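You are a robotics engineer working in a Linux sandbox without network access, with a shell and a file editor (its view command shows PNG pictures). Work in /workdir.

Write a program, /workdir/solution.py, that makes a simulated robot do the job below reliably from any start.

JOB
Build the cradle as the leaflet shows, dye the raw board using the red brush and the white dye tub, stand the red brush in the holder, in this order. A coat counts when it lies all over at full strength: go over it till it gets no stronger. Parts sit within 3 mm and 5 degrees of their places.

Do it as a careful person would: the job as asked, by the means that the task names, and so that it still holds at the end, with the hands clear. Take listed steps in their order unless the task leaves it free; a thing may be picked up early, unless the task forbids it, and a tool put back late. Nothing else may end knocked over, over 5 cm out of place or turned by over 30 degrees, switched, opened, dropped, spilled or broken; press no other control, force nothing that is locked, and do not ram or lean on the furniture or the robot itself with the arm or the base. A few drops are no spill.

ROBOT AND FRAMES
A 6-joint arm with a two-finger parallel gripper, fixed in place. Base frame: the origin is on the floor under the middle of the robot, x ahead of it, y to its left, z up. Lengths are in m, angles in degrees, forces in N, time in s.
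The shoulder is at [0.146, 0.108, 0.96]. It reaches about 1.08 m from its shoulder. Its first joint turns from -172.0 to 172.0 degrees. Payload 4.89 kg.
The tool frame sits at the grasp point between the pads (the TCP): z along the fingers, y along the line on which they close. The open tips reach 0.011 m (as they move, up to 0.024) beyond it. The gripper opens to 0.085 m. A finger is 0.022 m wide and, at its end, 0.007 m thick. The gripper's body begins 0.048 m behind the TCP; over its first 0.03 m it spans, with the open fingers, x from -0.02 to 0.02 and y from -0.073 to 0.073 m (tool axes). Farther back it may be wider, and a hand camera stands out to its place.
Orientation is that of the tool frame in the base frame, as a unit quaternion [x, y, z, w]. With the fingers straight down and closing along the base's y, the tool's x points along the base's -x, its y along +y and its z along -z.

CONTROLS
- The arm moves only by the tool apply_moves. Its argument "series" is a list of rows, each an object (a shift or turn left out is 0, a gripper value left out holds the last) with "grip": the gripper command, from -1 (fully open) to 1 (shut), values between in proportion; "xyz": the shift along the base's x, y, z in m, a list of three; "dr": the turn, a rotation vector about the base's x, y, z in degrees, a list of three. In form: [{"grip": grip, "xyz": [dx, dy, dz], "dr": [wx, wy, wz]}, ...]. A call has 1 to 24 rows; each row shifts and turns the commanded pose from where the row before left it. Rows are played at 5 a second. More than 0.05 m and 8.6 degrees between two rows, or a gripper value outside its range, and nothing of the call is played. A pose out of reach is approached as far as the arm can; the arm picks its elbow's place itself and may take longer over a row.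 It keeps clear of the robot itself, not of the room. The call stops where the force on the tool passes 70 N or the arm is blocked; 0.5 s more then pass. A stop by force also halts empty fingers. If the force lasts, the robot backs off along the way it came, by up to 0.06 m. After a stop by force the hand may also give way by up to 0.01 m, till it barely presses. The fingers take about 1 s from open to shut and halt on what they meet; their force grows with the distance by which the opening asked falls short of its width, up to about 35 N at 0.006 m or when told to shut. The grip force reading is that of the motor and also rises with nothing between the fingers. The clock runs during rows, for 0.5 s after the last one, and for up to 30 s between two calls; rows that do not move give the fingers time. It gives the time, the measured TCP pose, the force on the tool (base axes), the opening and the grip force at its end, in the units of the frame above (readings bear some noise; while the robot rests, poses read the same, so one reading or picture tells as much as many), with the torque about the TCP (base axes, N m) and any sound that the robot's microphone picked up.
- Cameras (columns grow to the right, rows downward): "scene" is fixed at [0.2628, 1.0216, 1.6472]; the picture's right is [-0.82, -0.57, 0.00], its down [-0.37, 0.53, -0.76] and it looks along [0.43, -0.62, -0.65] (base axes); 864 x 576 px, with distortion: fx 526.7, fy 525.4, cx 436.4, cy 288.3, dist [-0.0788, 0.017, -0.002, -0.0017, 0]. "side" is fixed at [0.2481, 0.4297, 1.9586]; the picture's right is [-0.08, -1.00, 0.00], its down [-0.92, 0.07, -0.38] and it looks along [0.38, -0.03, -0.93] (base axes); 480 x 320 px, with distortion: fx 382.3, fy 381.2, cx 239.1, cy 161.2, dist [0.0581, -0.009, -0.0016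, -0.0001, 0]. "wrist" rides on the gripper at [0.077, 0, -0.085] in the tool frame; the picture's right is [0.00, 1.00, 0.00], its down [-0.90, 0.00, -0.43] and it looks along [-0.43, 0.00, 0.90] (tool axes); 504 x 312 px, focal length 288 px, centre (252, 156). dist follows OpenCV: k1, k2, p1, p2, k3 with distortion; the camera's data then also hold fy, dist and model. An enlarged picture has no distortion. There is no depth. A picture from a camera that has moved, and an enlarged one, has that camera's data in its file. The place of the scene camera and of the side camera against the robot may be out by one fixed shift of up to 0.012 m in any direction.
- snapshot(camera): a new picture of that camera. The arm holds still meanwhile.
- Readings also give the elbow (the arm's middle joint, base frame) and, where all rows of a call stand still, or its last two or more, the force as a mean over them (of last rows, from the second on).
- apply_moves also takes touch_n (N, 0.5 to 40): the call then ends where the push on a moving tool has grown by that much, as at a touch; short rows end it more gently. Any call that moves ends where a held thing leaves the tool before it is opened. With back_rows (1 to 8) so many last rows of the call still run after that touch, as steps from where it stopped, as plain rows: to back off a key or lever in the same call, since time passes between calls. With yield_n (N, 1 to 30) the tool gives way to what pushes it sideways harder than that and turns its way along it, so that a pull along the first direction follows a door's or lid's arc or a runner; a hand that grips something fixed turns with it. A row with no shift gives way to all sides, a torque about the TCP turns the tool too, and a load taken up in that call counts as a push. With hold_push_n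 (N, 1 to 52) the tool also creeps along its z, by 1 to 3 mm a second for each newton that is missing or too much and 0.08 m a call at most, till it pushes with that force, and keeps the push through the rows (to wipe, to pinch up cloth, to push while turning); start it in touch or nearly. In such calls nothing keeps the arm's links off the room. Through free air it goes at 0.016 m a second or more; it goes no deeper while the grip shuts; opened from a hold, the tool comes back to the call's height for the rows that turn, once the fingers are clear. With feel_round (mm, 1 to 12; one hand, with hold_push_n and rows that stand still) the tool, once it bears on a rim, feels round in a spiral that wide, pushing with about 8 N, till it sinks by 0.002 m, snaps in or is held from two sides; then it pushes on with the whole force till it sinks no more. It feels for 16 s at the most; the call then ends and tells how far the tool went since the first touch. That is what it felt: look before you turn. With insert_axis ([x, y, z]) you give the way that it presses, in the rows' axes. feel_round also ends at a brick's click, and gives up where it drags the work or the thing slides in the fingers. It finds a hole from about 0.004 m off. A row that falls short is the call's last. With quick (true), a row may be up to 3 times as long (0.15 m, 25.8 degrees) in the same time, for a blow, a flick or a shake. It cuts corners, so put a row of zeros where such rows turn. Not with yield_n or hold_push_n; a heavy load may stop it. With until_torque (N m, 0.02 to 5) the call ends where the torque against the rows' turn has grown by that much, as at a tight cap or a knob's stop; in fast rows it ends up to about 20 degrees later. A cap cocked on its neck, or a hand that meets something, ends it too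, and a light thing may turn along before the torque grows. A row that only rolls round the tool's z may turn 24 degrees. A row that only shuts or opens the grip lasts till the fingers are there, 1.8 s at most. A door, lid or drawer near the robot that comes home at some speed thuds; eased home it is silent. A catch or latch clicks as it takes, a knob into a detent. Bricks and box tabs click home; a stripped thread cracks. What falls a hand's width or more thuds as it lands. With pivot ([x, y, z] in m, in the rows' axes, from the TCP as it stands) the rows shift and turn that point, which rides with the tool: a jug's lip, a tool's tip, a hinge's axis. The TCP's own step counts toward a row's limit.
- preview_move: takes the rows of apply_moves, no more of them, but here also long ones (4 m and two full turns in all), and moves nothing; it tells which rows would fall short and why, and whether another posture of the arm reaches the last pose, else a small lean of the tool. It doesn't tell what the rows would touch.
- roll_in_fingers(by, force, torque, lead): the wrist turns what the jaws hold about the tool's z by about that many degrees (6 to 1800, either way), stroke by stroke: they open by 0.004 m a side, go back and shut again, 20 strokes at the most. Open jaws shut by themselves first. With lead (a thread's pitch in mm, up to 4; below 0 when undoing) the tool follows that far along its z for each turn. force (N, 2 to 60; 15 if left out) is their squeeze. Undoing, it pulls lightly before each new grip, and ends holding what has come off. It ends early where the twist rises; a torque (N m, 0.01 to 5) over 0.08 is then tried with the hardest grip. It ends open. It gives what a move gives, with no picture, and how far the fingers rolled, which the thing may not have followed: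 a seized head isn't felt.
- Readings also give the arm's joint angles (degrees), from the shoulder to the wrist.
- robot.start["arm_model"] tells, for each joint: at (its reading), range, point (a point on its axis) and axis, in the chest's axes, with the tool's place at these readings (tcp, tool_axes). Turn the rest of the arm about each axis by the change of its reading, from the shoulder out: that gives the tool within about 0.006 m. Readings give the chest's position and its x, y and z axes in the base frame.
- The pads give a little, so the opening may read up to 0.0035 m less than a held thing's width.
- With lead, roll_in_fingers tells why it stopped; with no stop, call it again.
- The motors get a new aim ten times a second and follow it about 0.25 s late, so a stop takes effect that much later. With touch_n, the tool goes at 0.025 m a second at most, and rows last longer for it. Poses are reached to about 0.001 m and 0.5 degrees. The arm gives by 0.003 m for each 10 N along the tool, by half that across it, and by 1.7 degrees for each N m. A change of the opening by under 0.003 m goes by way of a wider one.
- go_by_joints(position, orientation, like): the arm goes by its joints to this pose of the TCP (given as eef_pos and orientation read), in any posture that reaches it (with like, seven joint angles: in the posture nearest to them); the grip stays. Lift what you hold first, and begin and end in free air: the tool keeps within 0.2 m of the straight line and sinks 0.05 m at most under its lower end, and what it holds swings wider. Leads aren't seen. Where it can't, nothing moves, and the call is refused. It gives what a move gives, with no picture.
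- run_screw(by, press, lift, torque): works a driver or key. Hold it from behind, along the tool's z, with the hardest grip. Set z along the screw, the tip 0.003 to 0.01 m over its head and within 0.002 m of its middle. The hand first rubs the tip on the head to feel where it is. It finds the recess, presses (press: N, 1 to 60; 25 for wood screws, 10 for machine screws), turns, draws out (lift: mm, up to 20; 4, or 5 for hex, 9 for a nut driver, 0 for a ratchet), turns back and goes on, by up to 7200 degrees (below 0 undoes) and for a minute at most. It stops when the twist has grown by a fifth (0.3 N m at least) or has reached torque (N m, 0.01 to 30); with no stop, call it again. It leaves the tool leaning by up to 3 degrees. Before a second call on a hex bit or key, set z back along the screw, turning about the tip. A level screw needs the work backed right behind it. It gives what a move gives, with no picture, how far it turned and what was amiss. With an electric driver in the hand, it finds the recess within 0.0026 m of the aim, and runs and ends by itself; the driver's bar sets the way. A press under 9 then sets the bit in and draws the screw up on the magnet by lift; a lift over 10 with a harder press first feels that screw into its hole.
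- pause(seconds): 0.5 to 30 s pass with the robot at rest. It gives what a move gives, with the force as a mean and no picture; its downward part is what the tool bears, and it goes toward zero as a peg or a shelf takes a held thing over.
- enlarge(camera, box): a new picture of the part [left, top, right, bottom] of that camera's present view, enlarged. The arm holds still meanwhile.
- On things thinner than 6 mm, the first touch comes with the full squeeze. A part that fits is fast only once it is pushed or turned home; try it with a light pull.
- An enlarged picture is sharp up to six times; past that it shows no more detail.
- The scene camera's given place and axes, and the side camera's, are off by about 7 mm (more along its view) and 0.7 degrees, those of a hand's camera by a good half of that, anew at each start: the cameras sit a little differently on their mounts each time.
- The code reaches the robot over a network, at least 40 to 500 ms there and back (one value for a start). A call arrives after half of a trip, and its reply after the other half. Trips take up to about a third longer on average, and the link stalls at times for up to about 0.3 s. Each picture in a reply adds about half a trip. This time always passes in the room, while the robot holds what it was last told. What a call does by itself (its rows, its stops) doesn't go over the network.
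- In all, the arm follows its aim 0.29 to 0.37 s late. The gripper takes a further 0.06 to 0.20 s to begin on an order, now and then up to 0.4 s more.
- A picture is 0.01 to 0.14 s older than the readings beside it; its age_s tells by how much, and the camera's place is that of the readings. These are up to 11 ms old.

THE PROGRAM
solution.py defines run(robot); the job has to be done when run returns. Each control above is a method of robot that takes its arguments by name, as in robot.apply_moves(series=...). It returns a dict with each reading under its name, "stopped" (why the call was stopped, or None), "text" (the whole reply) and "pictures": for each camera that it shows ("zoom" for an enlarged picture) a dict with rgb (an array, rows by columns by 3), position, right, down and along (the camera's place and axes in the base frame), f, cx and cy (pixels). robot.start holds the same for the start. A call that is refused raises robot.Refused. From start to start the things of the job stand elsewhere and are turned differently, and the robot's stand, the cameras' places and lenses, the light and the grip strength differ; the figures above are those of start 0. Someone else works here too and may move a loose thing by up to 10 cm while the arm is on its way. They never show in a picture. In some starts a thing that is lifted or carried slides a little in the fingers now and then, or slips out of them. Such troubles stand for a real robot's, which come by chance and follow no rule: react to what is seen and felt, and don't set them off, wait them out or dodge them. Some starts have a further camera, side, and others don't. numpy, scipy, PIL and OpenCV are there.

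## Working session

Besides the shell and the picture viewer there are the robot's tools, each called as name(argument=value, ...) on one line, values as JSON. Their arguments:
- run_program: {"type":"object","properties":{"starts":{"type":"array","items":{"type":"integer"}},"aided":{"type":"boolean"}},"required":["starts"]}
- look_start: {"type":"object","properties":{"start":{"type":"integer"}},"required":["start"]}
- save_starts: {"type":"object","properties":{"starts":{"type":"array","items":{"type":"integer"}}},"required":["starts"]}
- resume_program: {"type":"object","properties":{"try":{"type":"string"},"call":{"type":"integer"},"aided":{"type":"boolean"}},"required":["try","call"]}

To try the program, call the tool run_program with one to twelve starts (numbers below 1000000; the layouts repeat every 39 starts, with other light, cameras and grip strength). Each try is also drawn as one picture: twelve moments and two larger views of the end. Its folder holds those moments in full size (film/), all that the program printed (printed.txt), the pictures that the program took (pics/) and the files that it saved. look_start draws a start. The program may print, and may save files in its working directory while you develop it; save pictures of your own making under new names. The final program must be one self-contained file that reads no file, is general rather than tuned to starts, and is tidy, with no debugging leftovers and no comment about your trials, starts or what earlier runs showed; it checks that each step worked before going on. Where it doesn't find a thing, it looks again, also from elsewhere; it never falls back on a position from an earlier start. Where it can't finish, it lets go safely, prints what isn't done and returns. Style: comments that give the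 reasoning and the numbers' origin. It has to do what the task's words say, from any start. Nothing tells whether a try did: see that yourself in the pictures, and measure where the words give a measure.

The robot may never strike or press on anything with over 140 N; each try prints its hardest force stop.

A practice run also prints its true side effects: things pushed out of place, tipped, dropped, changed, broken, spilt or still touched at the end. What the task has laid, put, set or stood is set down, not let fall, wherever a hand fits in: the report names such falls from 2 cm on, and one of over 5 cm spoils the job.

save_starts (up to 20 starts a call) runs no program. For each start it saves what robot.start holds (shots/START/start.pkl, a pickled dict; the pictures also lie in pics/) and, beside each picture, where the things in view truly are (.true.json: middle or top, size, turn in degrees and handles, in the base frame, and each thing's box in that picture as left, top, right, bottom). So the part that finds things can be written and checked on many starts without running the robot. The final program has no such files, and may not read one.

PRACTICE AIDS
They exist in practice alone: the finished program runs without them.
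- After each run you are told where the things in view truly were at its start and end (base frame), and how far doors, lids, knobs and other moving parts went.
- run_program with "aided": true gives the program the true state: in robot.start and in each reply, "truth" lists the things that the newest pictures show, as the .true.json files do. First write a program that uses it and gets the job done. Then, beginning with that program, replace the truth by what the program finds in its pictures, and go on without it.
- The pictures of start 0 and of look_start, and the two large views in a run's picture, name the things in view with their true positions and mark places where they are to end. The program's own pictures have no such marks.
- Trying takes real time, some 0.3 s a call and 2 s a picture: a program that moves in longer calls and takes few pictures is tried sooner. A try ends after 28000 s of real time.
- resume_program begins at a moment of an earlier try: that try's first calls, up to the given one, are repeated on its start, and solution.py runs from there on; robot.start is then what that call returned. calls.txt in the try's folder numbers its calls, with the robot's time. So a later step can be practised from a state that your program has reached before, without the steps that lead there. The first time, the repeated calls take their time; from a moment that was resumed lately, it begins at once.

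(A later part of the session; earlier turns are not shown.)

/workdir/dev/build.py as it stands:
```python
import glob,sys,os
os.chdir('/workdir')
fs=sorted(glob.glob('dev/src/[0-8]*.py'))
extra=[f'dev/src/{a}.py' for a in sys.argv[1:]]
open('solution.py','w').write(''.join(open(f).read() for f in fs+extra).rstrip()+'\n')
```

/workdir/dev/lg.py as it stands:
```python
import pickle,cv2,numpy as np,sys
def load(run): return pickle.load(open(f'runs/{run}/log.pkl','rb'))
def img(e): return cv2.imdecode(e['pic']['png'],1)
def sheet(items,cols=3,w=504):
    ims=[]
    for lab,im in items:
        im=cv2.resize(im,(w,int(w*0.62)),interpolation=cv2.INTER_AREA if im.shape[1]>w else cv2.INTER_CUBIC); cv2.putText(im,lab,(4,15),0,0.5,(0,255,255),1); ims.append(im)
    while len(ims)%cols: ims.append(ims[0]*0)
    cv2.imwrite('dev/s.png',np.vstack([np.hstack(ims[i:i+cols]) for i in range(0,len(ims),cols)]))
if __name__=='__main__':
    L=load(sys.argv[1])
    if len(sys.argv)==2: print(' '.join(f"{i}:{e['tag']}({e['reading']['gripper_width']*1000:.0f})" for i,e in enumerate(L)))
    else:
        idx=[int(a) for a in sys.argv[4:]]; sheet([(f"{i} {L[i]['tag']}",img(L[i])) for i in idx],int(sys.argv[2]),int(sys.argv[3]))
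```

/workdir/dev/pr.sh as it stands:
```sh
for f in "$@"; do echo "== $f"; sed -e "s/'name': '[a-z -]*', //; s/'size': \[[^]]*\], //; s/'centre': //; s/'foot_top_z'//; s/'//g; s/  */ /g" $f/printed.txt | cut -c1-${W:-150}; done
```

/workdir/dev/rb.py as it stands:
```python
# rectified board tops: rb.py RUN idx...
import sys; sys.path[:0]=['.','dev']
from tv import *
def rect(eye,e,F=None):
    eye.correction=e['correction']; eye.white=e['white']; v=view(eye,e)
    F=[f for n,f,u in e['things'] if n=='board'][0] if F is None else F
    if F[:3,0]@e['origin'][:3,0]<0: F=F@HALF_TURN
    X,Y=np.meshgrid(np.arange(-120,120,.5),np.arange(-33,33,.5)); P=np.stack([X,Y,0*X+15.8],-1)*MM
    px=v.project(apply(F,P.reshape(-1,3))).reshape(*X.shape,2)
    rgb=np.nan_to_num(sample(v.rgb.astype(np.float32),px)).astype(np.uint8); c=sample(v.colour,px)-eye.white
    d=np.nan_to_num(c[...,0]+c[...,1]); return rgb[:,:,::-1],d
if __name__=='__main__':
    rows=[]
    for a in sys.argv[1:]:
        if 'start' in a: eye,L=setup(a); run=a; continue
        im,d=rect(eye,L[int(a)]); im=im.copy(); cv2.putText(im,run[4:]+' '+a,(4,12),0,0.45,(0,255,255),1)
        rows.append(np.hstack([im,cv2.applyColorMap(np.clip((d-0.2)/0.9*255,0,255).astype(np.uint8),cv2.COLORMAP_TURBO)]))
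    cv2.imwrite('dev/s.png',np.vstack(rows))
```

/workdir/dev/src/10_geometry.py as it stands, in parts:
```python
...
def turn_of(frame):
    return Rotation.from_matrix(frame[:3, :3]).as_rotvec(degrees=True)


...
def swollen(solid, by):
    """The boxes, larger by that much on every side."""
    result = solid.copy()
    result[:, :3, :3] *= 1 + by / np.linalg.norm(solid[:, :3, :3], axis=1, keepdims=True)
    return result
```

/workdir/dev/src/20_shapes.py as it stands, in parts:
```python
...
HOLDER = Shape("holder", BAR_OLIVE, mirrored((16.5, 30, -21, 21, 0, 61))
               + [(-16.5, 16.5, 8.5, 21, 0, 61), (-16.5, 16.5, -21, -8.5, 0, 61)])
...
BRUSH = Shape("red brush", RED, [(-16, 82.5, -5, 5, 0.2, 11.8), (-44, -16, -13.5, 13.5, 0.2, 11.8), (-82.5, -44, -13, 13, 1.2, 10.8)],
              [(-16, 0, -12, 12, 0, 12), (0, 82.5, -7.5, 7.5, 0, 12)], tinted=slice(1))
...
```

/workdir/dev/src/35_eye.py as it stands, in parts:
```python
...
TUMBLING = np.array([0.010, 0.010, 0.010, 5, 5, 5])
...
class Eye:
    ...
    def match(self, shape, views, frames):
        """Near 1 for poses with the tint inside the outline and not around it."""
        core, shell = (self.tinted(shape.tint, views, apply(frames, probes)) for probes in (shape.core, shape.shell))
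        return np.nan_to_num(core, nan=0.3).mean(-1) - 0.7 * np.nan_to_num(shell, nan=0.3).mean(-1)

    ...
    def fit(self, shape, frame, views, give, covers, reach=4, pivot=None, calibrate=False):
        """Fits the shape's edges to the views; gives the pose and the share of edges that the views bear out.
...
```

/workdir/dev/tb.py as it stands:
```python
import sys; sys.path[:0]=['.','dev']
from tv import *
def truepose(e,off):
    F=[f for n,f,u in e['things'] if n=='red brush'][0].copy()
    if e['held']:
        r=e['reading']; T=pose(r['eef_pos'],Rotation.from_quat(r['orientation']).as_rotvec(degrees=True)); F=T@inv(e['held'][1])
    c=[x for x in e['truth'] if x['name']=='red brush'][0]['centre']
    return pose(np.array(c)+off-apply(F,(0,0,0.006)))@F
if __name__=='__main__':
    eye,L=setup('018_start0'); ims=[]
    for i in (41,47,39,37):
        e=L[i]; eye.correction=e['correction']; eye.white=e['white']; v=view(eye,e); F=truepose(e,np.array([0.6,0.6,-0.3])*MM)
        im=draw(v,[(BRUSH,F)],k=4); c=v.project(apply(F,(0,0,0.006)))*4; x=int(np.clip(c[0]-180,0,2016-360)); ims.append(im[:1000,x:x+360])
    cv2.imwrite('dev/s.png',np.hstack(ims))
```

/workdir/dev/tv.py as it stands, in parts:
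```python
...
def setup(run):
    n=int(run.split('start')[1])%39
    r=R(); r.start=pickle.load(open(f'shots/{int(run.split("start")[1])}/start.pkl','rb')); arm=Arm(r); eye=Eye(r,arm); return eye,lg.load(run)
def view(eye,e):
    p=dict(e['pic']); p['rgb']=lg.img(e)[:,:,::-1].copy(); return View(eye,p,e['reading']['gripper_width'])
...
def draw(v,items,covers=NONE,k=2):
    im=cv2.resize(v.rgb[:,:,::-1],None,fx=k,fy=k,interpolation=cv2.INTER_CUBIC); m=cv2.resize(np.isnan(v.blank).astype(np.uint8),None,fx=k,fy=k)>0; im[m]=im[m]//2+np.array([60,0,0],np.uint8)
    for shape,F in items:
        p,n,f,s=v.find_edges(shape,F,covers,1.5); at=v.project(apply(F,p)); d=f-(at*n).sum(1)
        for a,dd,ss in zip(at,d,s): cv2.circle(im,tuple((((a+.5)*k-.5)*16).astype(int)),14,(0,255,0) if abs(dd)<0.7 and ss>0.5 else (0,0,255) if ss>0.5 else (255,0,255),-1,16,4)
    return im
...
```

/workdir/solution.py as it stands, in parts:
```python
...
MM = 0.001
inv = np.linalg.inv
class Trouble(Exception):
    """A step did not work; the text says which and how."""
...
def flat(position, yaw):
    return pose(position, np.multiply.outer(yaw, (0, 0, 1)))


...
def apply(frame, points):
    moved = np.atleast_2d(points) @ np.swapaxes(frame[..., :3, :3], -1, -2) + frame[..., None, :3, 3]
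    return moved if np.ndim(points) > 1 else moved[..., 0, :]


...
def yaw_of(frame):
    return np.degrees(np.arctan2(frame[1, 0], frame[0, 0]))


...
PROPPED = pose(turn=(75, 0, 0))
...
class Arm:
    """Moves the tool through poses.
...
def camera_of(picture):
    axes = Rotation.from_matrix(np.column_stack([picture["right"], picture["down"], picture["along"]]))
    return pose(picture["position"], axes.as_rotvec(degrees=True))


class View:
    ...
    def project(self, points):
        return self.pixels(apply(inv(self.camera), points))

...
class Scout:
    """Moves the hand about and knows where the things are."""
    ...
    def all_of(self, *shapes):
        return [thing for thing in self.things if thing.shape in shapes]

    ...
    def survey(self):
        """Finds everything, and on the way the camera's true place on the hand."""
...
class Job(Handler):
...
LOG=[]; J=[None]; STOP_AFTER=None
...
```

View /workdir/dev/s.png

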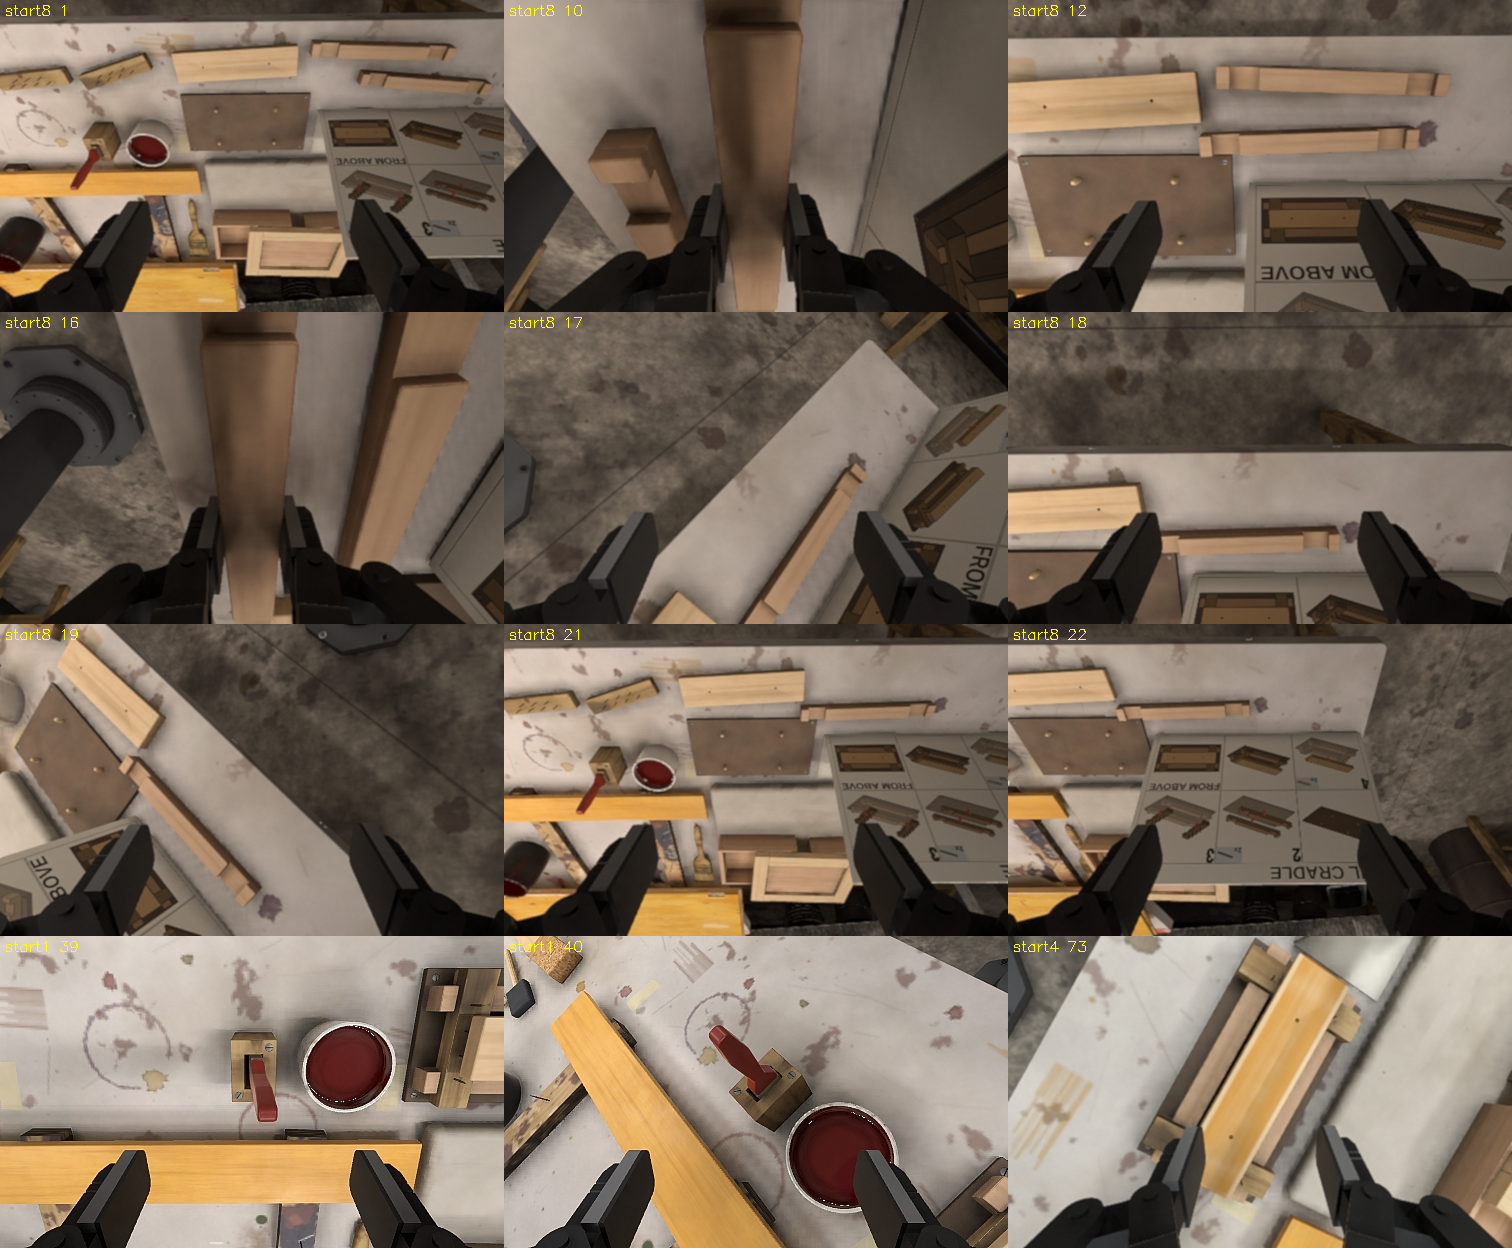

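```bash
cd /workdir && W=130 dev/pr.sh runs/019_start2 | sed -n '48,110p' | grep -v 'tub\|paint\|red brush err'; python3 dev/rb.py 019_start3 45 52 56 61 66; python3 - <<'E'
import sys; sys.path[:0]=['.','dev']
import lg, numpy as np
L=lg.load('019_start2'); last={}
for i,e in enumerate(L):
    for k,x in enumerate(e['truth']):
        if x['name']=='raw board':
            s=(tuple(x['centre']),x['yaw'],x['tilt'])
            if s!=last.get(x['name']): print(i,e['tag'],s); last[x['name']]=s
E
```

```text
 hold #30 q0.58 moved [-0.1 -0.8 0.2] [-0.1 -0. 0.1] board err [0.5 0.8 0.8] yaw -0.3
 hold #31 q0.58 moved [-0.6 0.1 -3.2] [ 0.1 1.5 -0.1] board err [ 0.9 -0. 0.6] yaw -0.1 tilt 2/2
 pressed left 0.1 off [-0.1 -0.3] F [0.8 1.2 4.1]
 locate #32 q0.93 board err [0.7 0.9 1.4] yaw 0.0
 locate #35 q0.80 holder 
take red brush t=412.1 cost 0.0 roll 0 w 0.012 at [50. -2. 6.] z [ 0.43 0. -0.9 ]
 locate #45 q0.79 board err [ 0.5 -1.7 1.4] yaw 0.1
 coat #45 [41, 42, 44, 43, 44, 43, 41, 36, 41, 44, 46, 50, 50, 47, 47, 36]
 locate #52 q0.80 board err [ 0.7 -0.6 1.4] yaw 0.1
 coat #52 [40, 43, 44, 43, 45, 43, 41, 38, 41, 46, 47, 51, 51, 47, 47, 38]
 locate #56 q0.78 board err [ 0.6 -1.4 1.4] yaw 0.1
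 coat #56 [40, 43, 45, 43, 45, 43, 41, 37, 41, 45, 47, 51, 50, 47, 47, 37]
 locate #61 q0.79 board err [ 0.6 -2. 1.4] yaw 0.1
 coat #61 [40, 41, 44, 42, 44, 42, 41, 36, 41, 44, 47, 50, 50, 47, 47, 36]
 pressed left 0.8 off [-0.3 -0.2] F [ 0.8 -0.3 3.4]
take board t=991.7 cost 1.4 roll 0 w 0.056 at [-43. 0. 13.] z [-0. 0.17 -0.98]
 locate #66 q0.90 board err [0.6 0.2 1.4] yaw 0.1
 locate #67 q0.85 board err [0.7 0.2 1.4] yaw 0.0
 locate #67 q0.87 board err [0.7 0.2 1.4] yaw 0.1
 hold #68 q0.80 moved [ 0.2 -1.1 -0.4] [-0. 0.2 0.1] board err [1.1 0.9 0.4] yaw 0.3
 hold #69 q0.81 moved [-0.2 0.1 -0. ] [0. 0.1 0. ] board err [0.5 0.7 1. ] yaw -0.2
 pressed left -0.3 off [0.5 0. ] F [1. 0.1 3.2]
 locate #70 q0.95 board err [0.8 0.6 1.4] yaw -0.2
 locate #73 q0.80 holder 
0 sweep ((0.708, 0.244, 0.808), -88.0, 0)
30 measure_hold ((0.709, 0.244, 0.83), -88.0, 0)
31 measure_hold ((0.855, 0.24, 0.884), -90.0, 2)
32 bring ((0.855, 0.24, 0.864), -90.0, 0)
68 measure_hold ((0.855, 0.24, 0.887), -90.0, 0)
69 measure_hold ((0.856, 0.24, 0.887), -90.0, 0)
70 bring ((0.855, 0.24, 0.864), -90.0, 0)
```

View /workdir/dev/s.png

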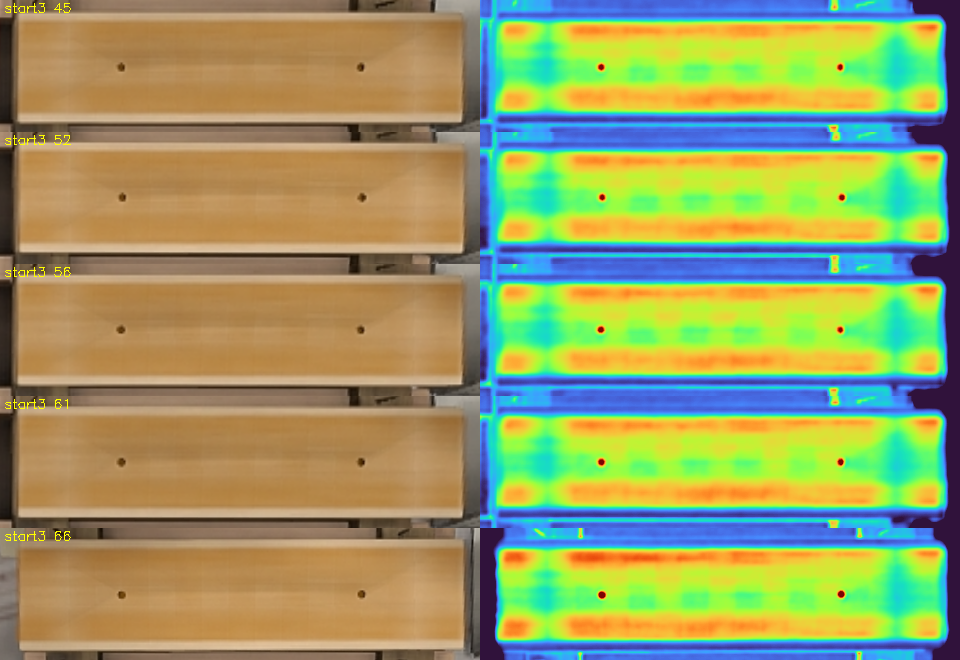

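```bash
cd /workdir && python3 - <<'E'
import sys,glob,json; sys.path[:0]=['.','dev']
import cv2,lg,numpy as np
it=[]
for n in (1,2,5,6,7,8):
    F=sorted(glob.glob(f'runs/019_start{n}/pics/*_wrist.png'),key=lambda f:int(f.split('/')[-1].split('_')[0]))[1:]
    it.append((str(n),cv2.imread(F[2])))
lg.sheet(it,3,504)
E
cat dev/tplan.py | head -40
```

```text
import sys,pickle,time; sys.path[:0]=['.','dev']
from solution import *
from lf import truth
class R: pass
STAND=pose((0,0,0.0825),(0,-90,0))@pose((0,0,-0.006))
def camframe(c):
    T=np.eye(4); T[:3,:4]=np.column_stack([c['right'],c['down'],c['along'],c['position']]); return T
def world(n):
    r=R(); r.start=pickle.load(open(f'shots/{n}/start.pkl','rb')); arm=Arm(r)
    e=R(); e.mount=inv(arm.tool)@camframe(r.start['pictures']['wrist']); P=Planner(arm,e)
    T=truth(n); h=[x for x in T if 'brush' in x['name']][0]['centre']
    pl=Thing(PLATE,flat((h[0]-0.0228,h[1]+0.305,0.8),90))
    P.things=[pl,Thing(HOLDER,flat((h[0],h[1],0.8),0)),Thing(BRUSH,flat((h[0],h[1],0.804),90)@STAND),Thing(LEAFLET,flat((h[0]-0.058,h[1]+0.665,0.8),90))]
    for x in T:
        for k,s,dy in (('bearer',BEARER,0),('bar',BAR,90),('board',BOARD,0),('tub',TUB,0)):
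            if x['name'].endswith(k): P.things.append(Thing(s,flat((*x['centre'][:2],0.8),x['yaw']+dy)))
    P.fixtures=pl.frame@boxes((-1500,1000,-1000,300,-100,-10),(-1500,1000,-1000,-95,0,40),(-1500,1000,-1000,-210,0,150))
    P.bench=0.8; return arm,P,pl
def desc(g):
    side=g[0,0]>0; G=flat((0,0,0),180*side)@g; lean=turn_of(G@DOWN)[1]
    return f"s{int(side)} l{lean:3.0f} o{(G[0,3]-0.014*np.sin(np.radians(lean)))*1000:3.0f}"
if __name__=='__main__':
  for n in (4,6,11,23):
    arm,P,pl=world(n); out=[]; t=time.time()
    for shape,seats,sym in ((BEARER,[flat((0,-0.042,0.009),0),flat((0,0.042,0.009),0)],(0,180)),(BAR,[flat((0.095,0,0.02),-90),flat((-0.095,0,0.02),-90)],(0,)),(BOARD,[flat((0,0,0.056),0)],(0,180))):
        parts=[x for x in P.things if x.shape is shape]
        for seat in seats:
            best=min(((P.best_for(p,w,pl.frame@seat@flat((0,0,0),s),pl if shape is BEARER else None),p,s) for p in parts for w in [P.ways_to_take(p,p.frame)] for s in sym),key=lambda x:x[0].cost)
            G,p,s=best; c,g,ro=G.cost,G.frame,G.roll; parts.remove(p); p.frame=pl.frame@seat@flat((0,0,0),s)
            out.append(f"{desc(g)} r{ro:2.0f} c{c:4.1f}" if g is not None else "-"*24)
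    b=P.things[2]; w=P.ways_to_take(b,b.frame); print([(turn_of(b.frame@g.frame@DOWN).round(),((b.frame@g.frame)[:3,3]).round(3),round(g.cost,1),g.width) for g in w[:3]])
    print(n,' | '.join(out),f'{time.time()-t:.1f}s')
```

View /workdir/dev/s.png

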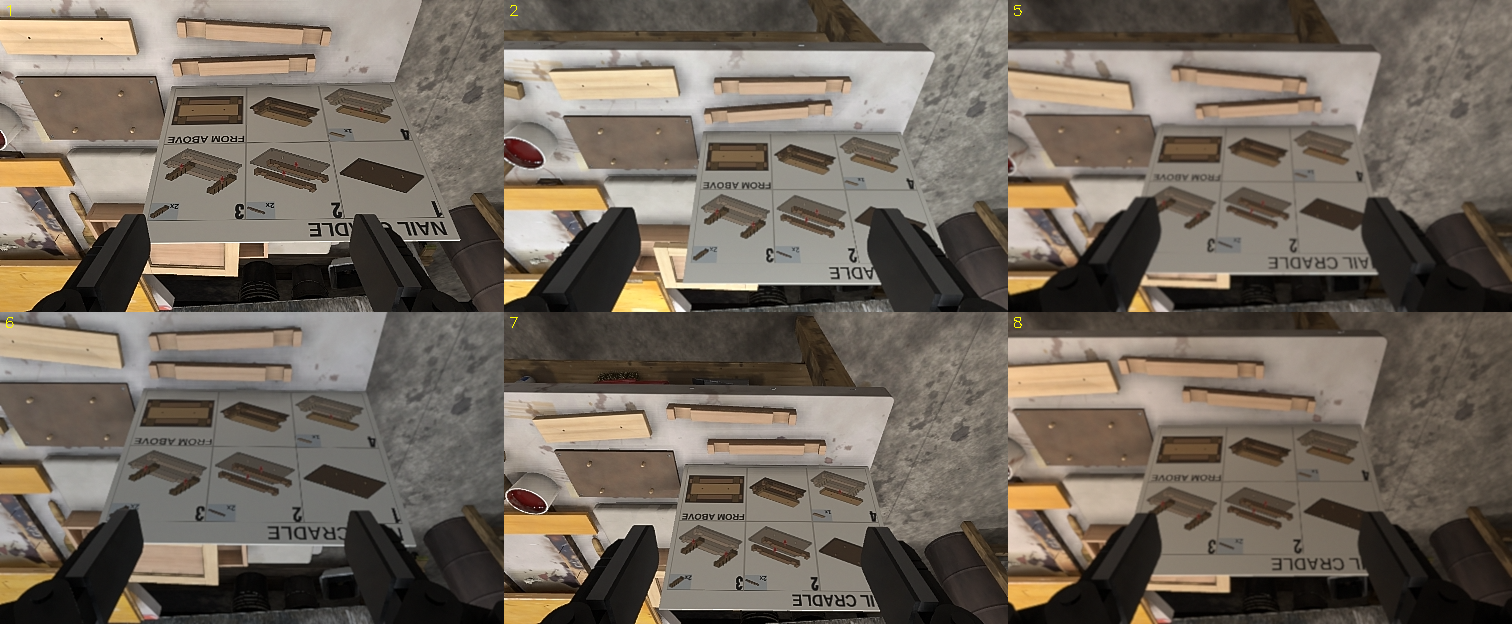

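```bash
cd /workdir && cat > dev/pl.py <<'E'
# mock robot replaying the pics folder of a run (for surveys): class P
import sys,pickle,time,glob,json; sys.path[:0]=['.','dev']
import solution as S, lg, numpy as np, cv2
def pics(run):
    return sorted(glob.glob(f'runs/{run}/pics/*_wrist.png'),key=lambda f:int(f.split('/')[-1].split('_')[0]))[1:]
def pic(f):
    p=json.load(open(f[:-4]+'.json')); p['rgb']=cv2.imread(f)[:,:,::-1].copy(); return p
class P:
    def __init__(s,run):
        n=int(run.split("start")[1]); s.start=pickle.load(open(f'shots/{n%39}/start.pkl','rb')); s.F=pics(run); s.i=0
        s.truth=[x for f in glob.glob(f'shots/{n%39}/pics/*.true.json') for x in json.load(open(f))['things']]
    def snapshot(s,camera):
        s.i+=1; return {'pictures':{'wrist':pic(s.F[s.i-1])},'truth':s.truth}
def surveyed(run):
    f,t,l=S.Arm.follow,S.Scout.travel,S.Scout.look; V=[]
    S.Arm.follow=lambda *a,**k:False; S.Scout.travel=lambda *a:None; S.Scout.look=lambda s:(V.append(l(s)),V[-1])[1]
    S.LOG.clear(); j=S.Job(P(run))
    try: j.survey()
    except S.Trouble as e: print('TROUBLE',e)
    S.Arm.follow,S.Scout.travel,S.Scout.look=f,t,l
    return j,V
if __name__=='__main__':
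    for run in sys.argv[1:]:
        t=time.time(); print(run); j,V=surveyed(run); print(round(time.time()-t,1),'s',len(V),'pictures')
E
python3 dev/build.py 90_dev; cat > dev/tl.py <<'E'
import sys; sys.path[:0]=['.','dev']
from pl import *
d=S.Scout.discover
def disc(self,shape,*a):
    if shape is S.TUB: raise S.Trouble('x')
    return d(self,shape,*a)
S.Scout.discover=disc
it=[]
for run in sys.argv[1:]:
    j,V=surveyed(run); F=j.all_of(S.LEAFLET)[0].frame; print(run,(S.apply(S.inv(j.plan.origin),F[:3,3])*1000).round(1),S.yaw_of(F))
    for v in (V[1],V[2],V[5]):
        im=v.rgb[:,:,::-1].copy()
        for q in ([(75,35),(197,35),(197,102),(75,102)],[(-211,0),(211,0),(211,306),(-211,306)]):
            cv2.polylines(im,[(v.project(S.apply(F,np.array([(*p,0) for p in q])*S.MM))*16).astype(np.int32)],True,(0,255,0),1,16,4)
        it.append((run,im))
lg.sheet(it,3,504)
E
python3 dev/tl.py 019_start1 019_start5 019_start7
```

```text
TROUBLE x
019_start1 [366.9  59.2   0. ] -88.40154843067127
TROUBLE x
019_start5 [357.1  50.9   0. ] -89.87145654876609
TROUBLE x
019_start7 [361.2  37.7   0. ] -89.55779133589034
```

View /workdir/dev/s.png

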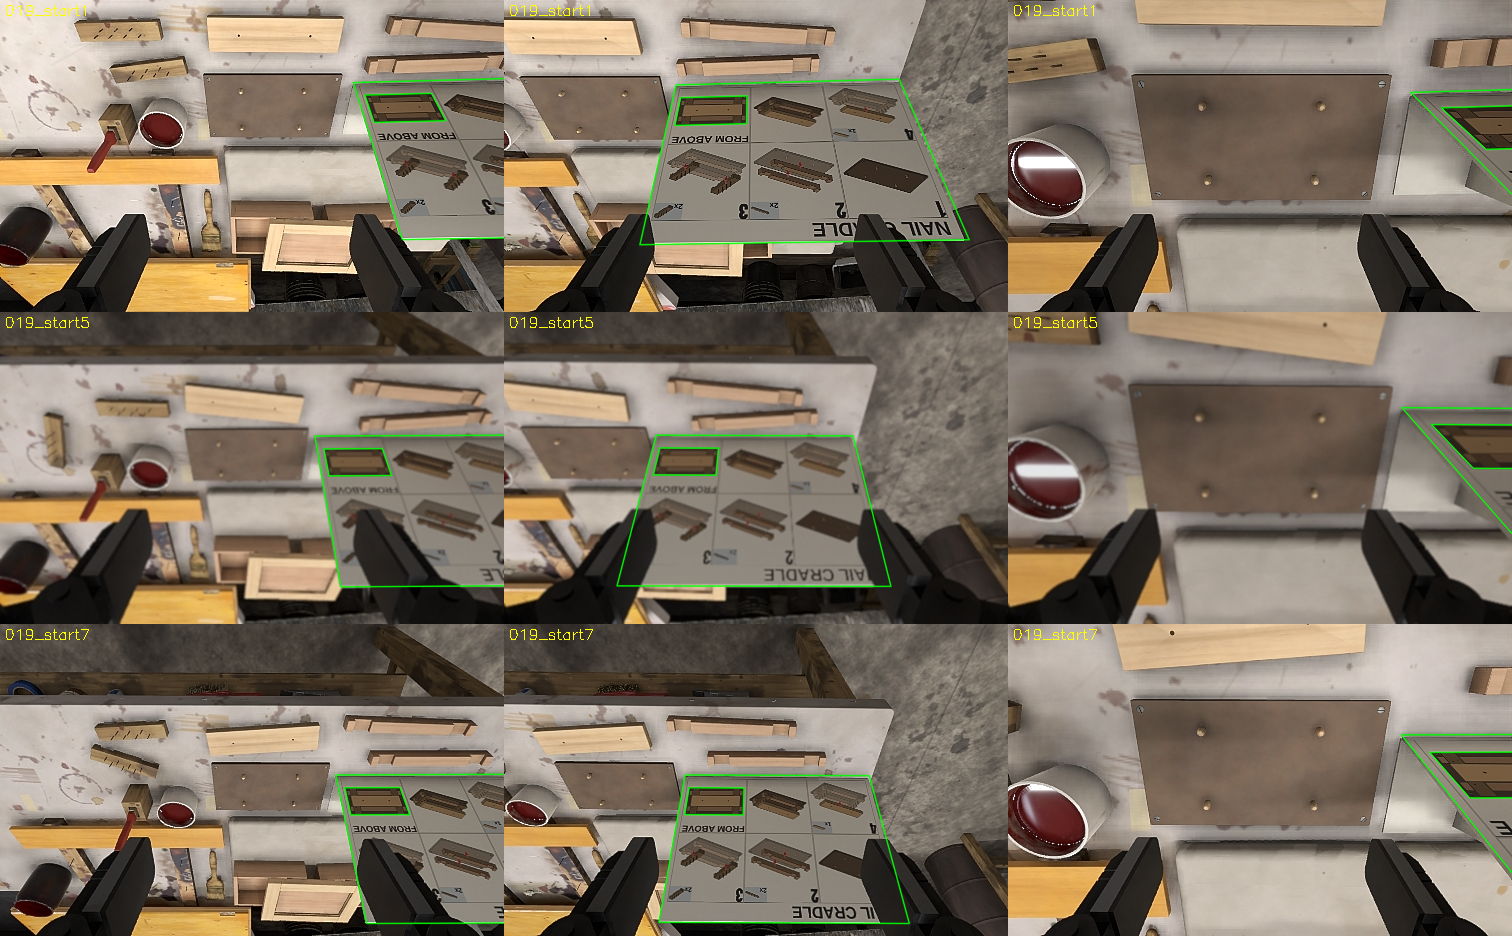

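```bash
cd /workdir && cat > dev/tb4.py <<'E'
import sys; sys.path[:0]=['.','dev']
from tb import *
ims=[]
for run,idx in (('019_start2',(85,86,87)),('019_start3',(63,64,65))):
    eye,L=setup(run); V=[]
    for i in idx:
        e=L[i]; eye.correction=e['correction']; eye.white=e['white']; V.append(view(eye,e))
    th=L[idx[-1]+1]['things']; F=[f for n,f,u in th if n=='red brush'][0]; cov=swollen([f for n,f,u in th if n=='holder'][0]@HOLDER.hull,0.0015)
    G,q=eye.fit(BRUSH,F,V,TUMBLING,cov,6); print(q,turn_of(G@inv(F)),eye.match(BRUSH,V,G))
    for v in V:
        im=draw(v,[(BRUSH,G)],cov,k=4); c=v.project(apply(G,(0.02,0,0.006)))*4; x=int(np.clip(c[0]-250,0,2016-500)); y=int(np.clip(c[1]-250,0,1248-500)); ims.append(im[y:y+500,x:x+500])
cv2.imwrite('dev/s.png',np.vstack([np.hstack(ims[:3]),np.hstack(ims[3:])]))
E
python3 dev/build.py; python3 dev/tb4.py
```

```text
0.6913163680166081 [-1.8541231   1.13252963  1.86792664] 0.8909221826419725
0.6869710835212082 [ 0.06835956 -0.02983114 -0.34369034] 0.9398852910525176
```

View /workdir/dev/s.png

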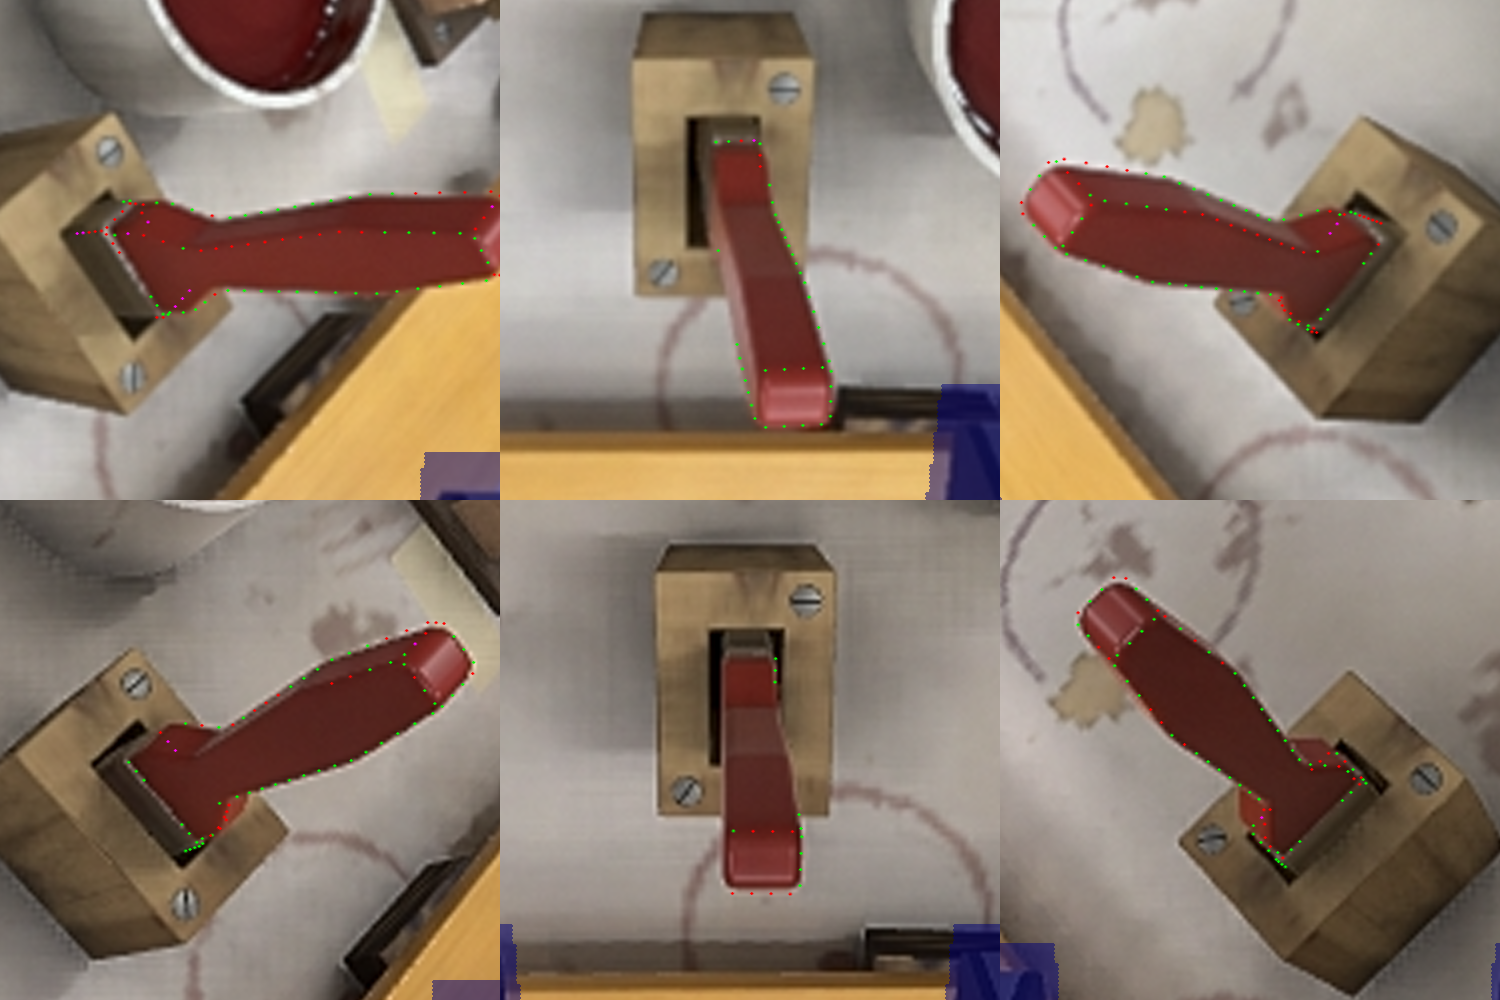

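```bash
cd /workdir && cat > dev/tl2.py <<'E'
import sys,pickle,json,glob; sys.path[:0]=['.','dev']
from solution import *
import lg
it=[]
for n,(u,v) in ((0,(361,37)),(1,(367,59)),(5,(357,51)),(6,(370,62)),(7,(361,37)),(8,(361,37))):
    st=pickle.load(open(f'shots/{n}/start.pkl','rb')); c=st['pictures']['scene']
    T=[x for f in glob.glob(f'shots/{n}/pics/*.true.json') for x in json.load(open(f))['things']]; h=[x for x in T if 'brush' in x['name']][0]['centre']
    O=flat((h[0]-0.0228,h[1]+0.305,0.8),90); im=c['rgb'][:,:,::-1].copy()
    def pr(P):
        s=apply(inv(camera_of(c)),P); return cv2.projectPoints(s,np.zeros(3),np.zeros(3),np.array([[c['f'],0,c['cx']],[0,c.get('fy',c['f']),c['cy']],[0,0,1]]),np.array(c.get('dist',[0]*5),float))[0][:,0]
    for (a,b),col in (((361,37),(0,0,255)),((u,v),(0,255,0))):
        F=O@flat((a*MM,b*MM,0),180)@PROPPED
        q=pr(apply(F,np.array([(-211,0,0),(211,0,0),(211,306,0),(-211,306,0)])*MM)); cv2.polylines(im,[(q*16).astype(np.int32)],True,col,1,16,4)
    p=pr(apply(O,np.array([(-130,-72,8),(130,-72,8),(130,72,8),(-130,72,8)])*MM)); cv2.polylines(im,[(p*16).astype(np.int32)],True,(255,0,0),1,16,4)
    m=np.vstack([p,q]).mean(0).astype(int); x=max(m[0]-170,0); y=max(m[1]-105,0); it.append((str(n),im[y:y+210,x:x+340]))
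lg.sheet(it,3,600)
E
python3 dev/tl2.py
```

```text
(no output)
```

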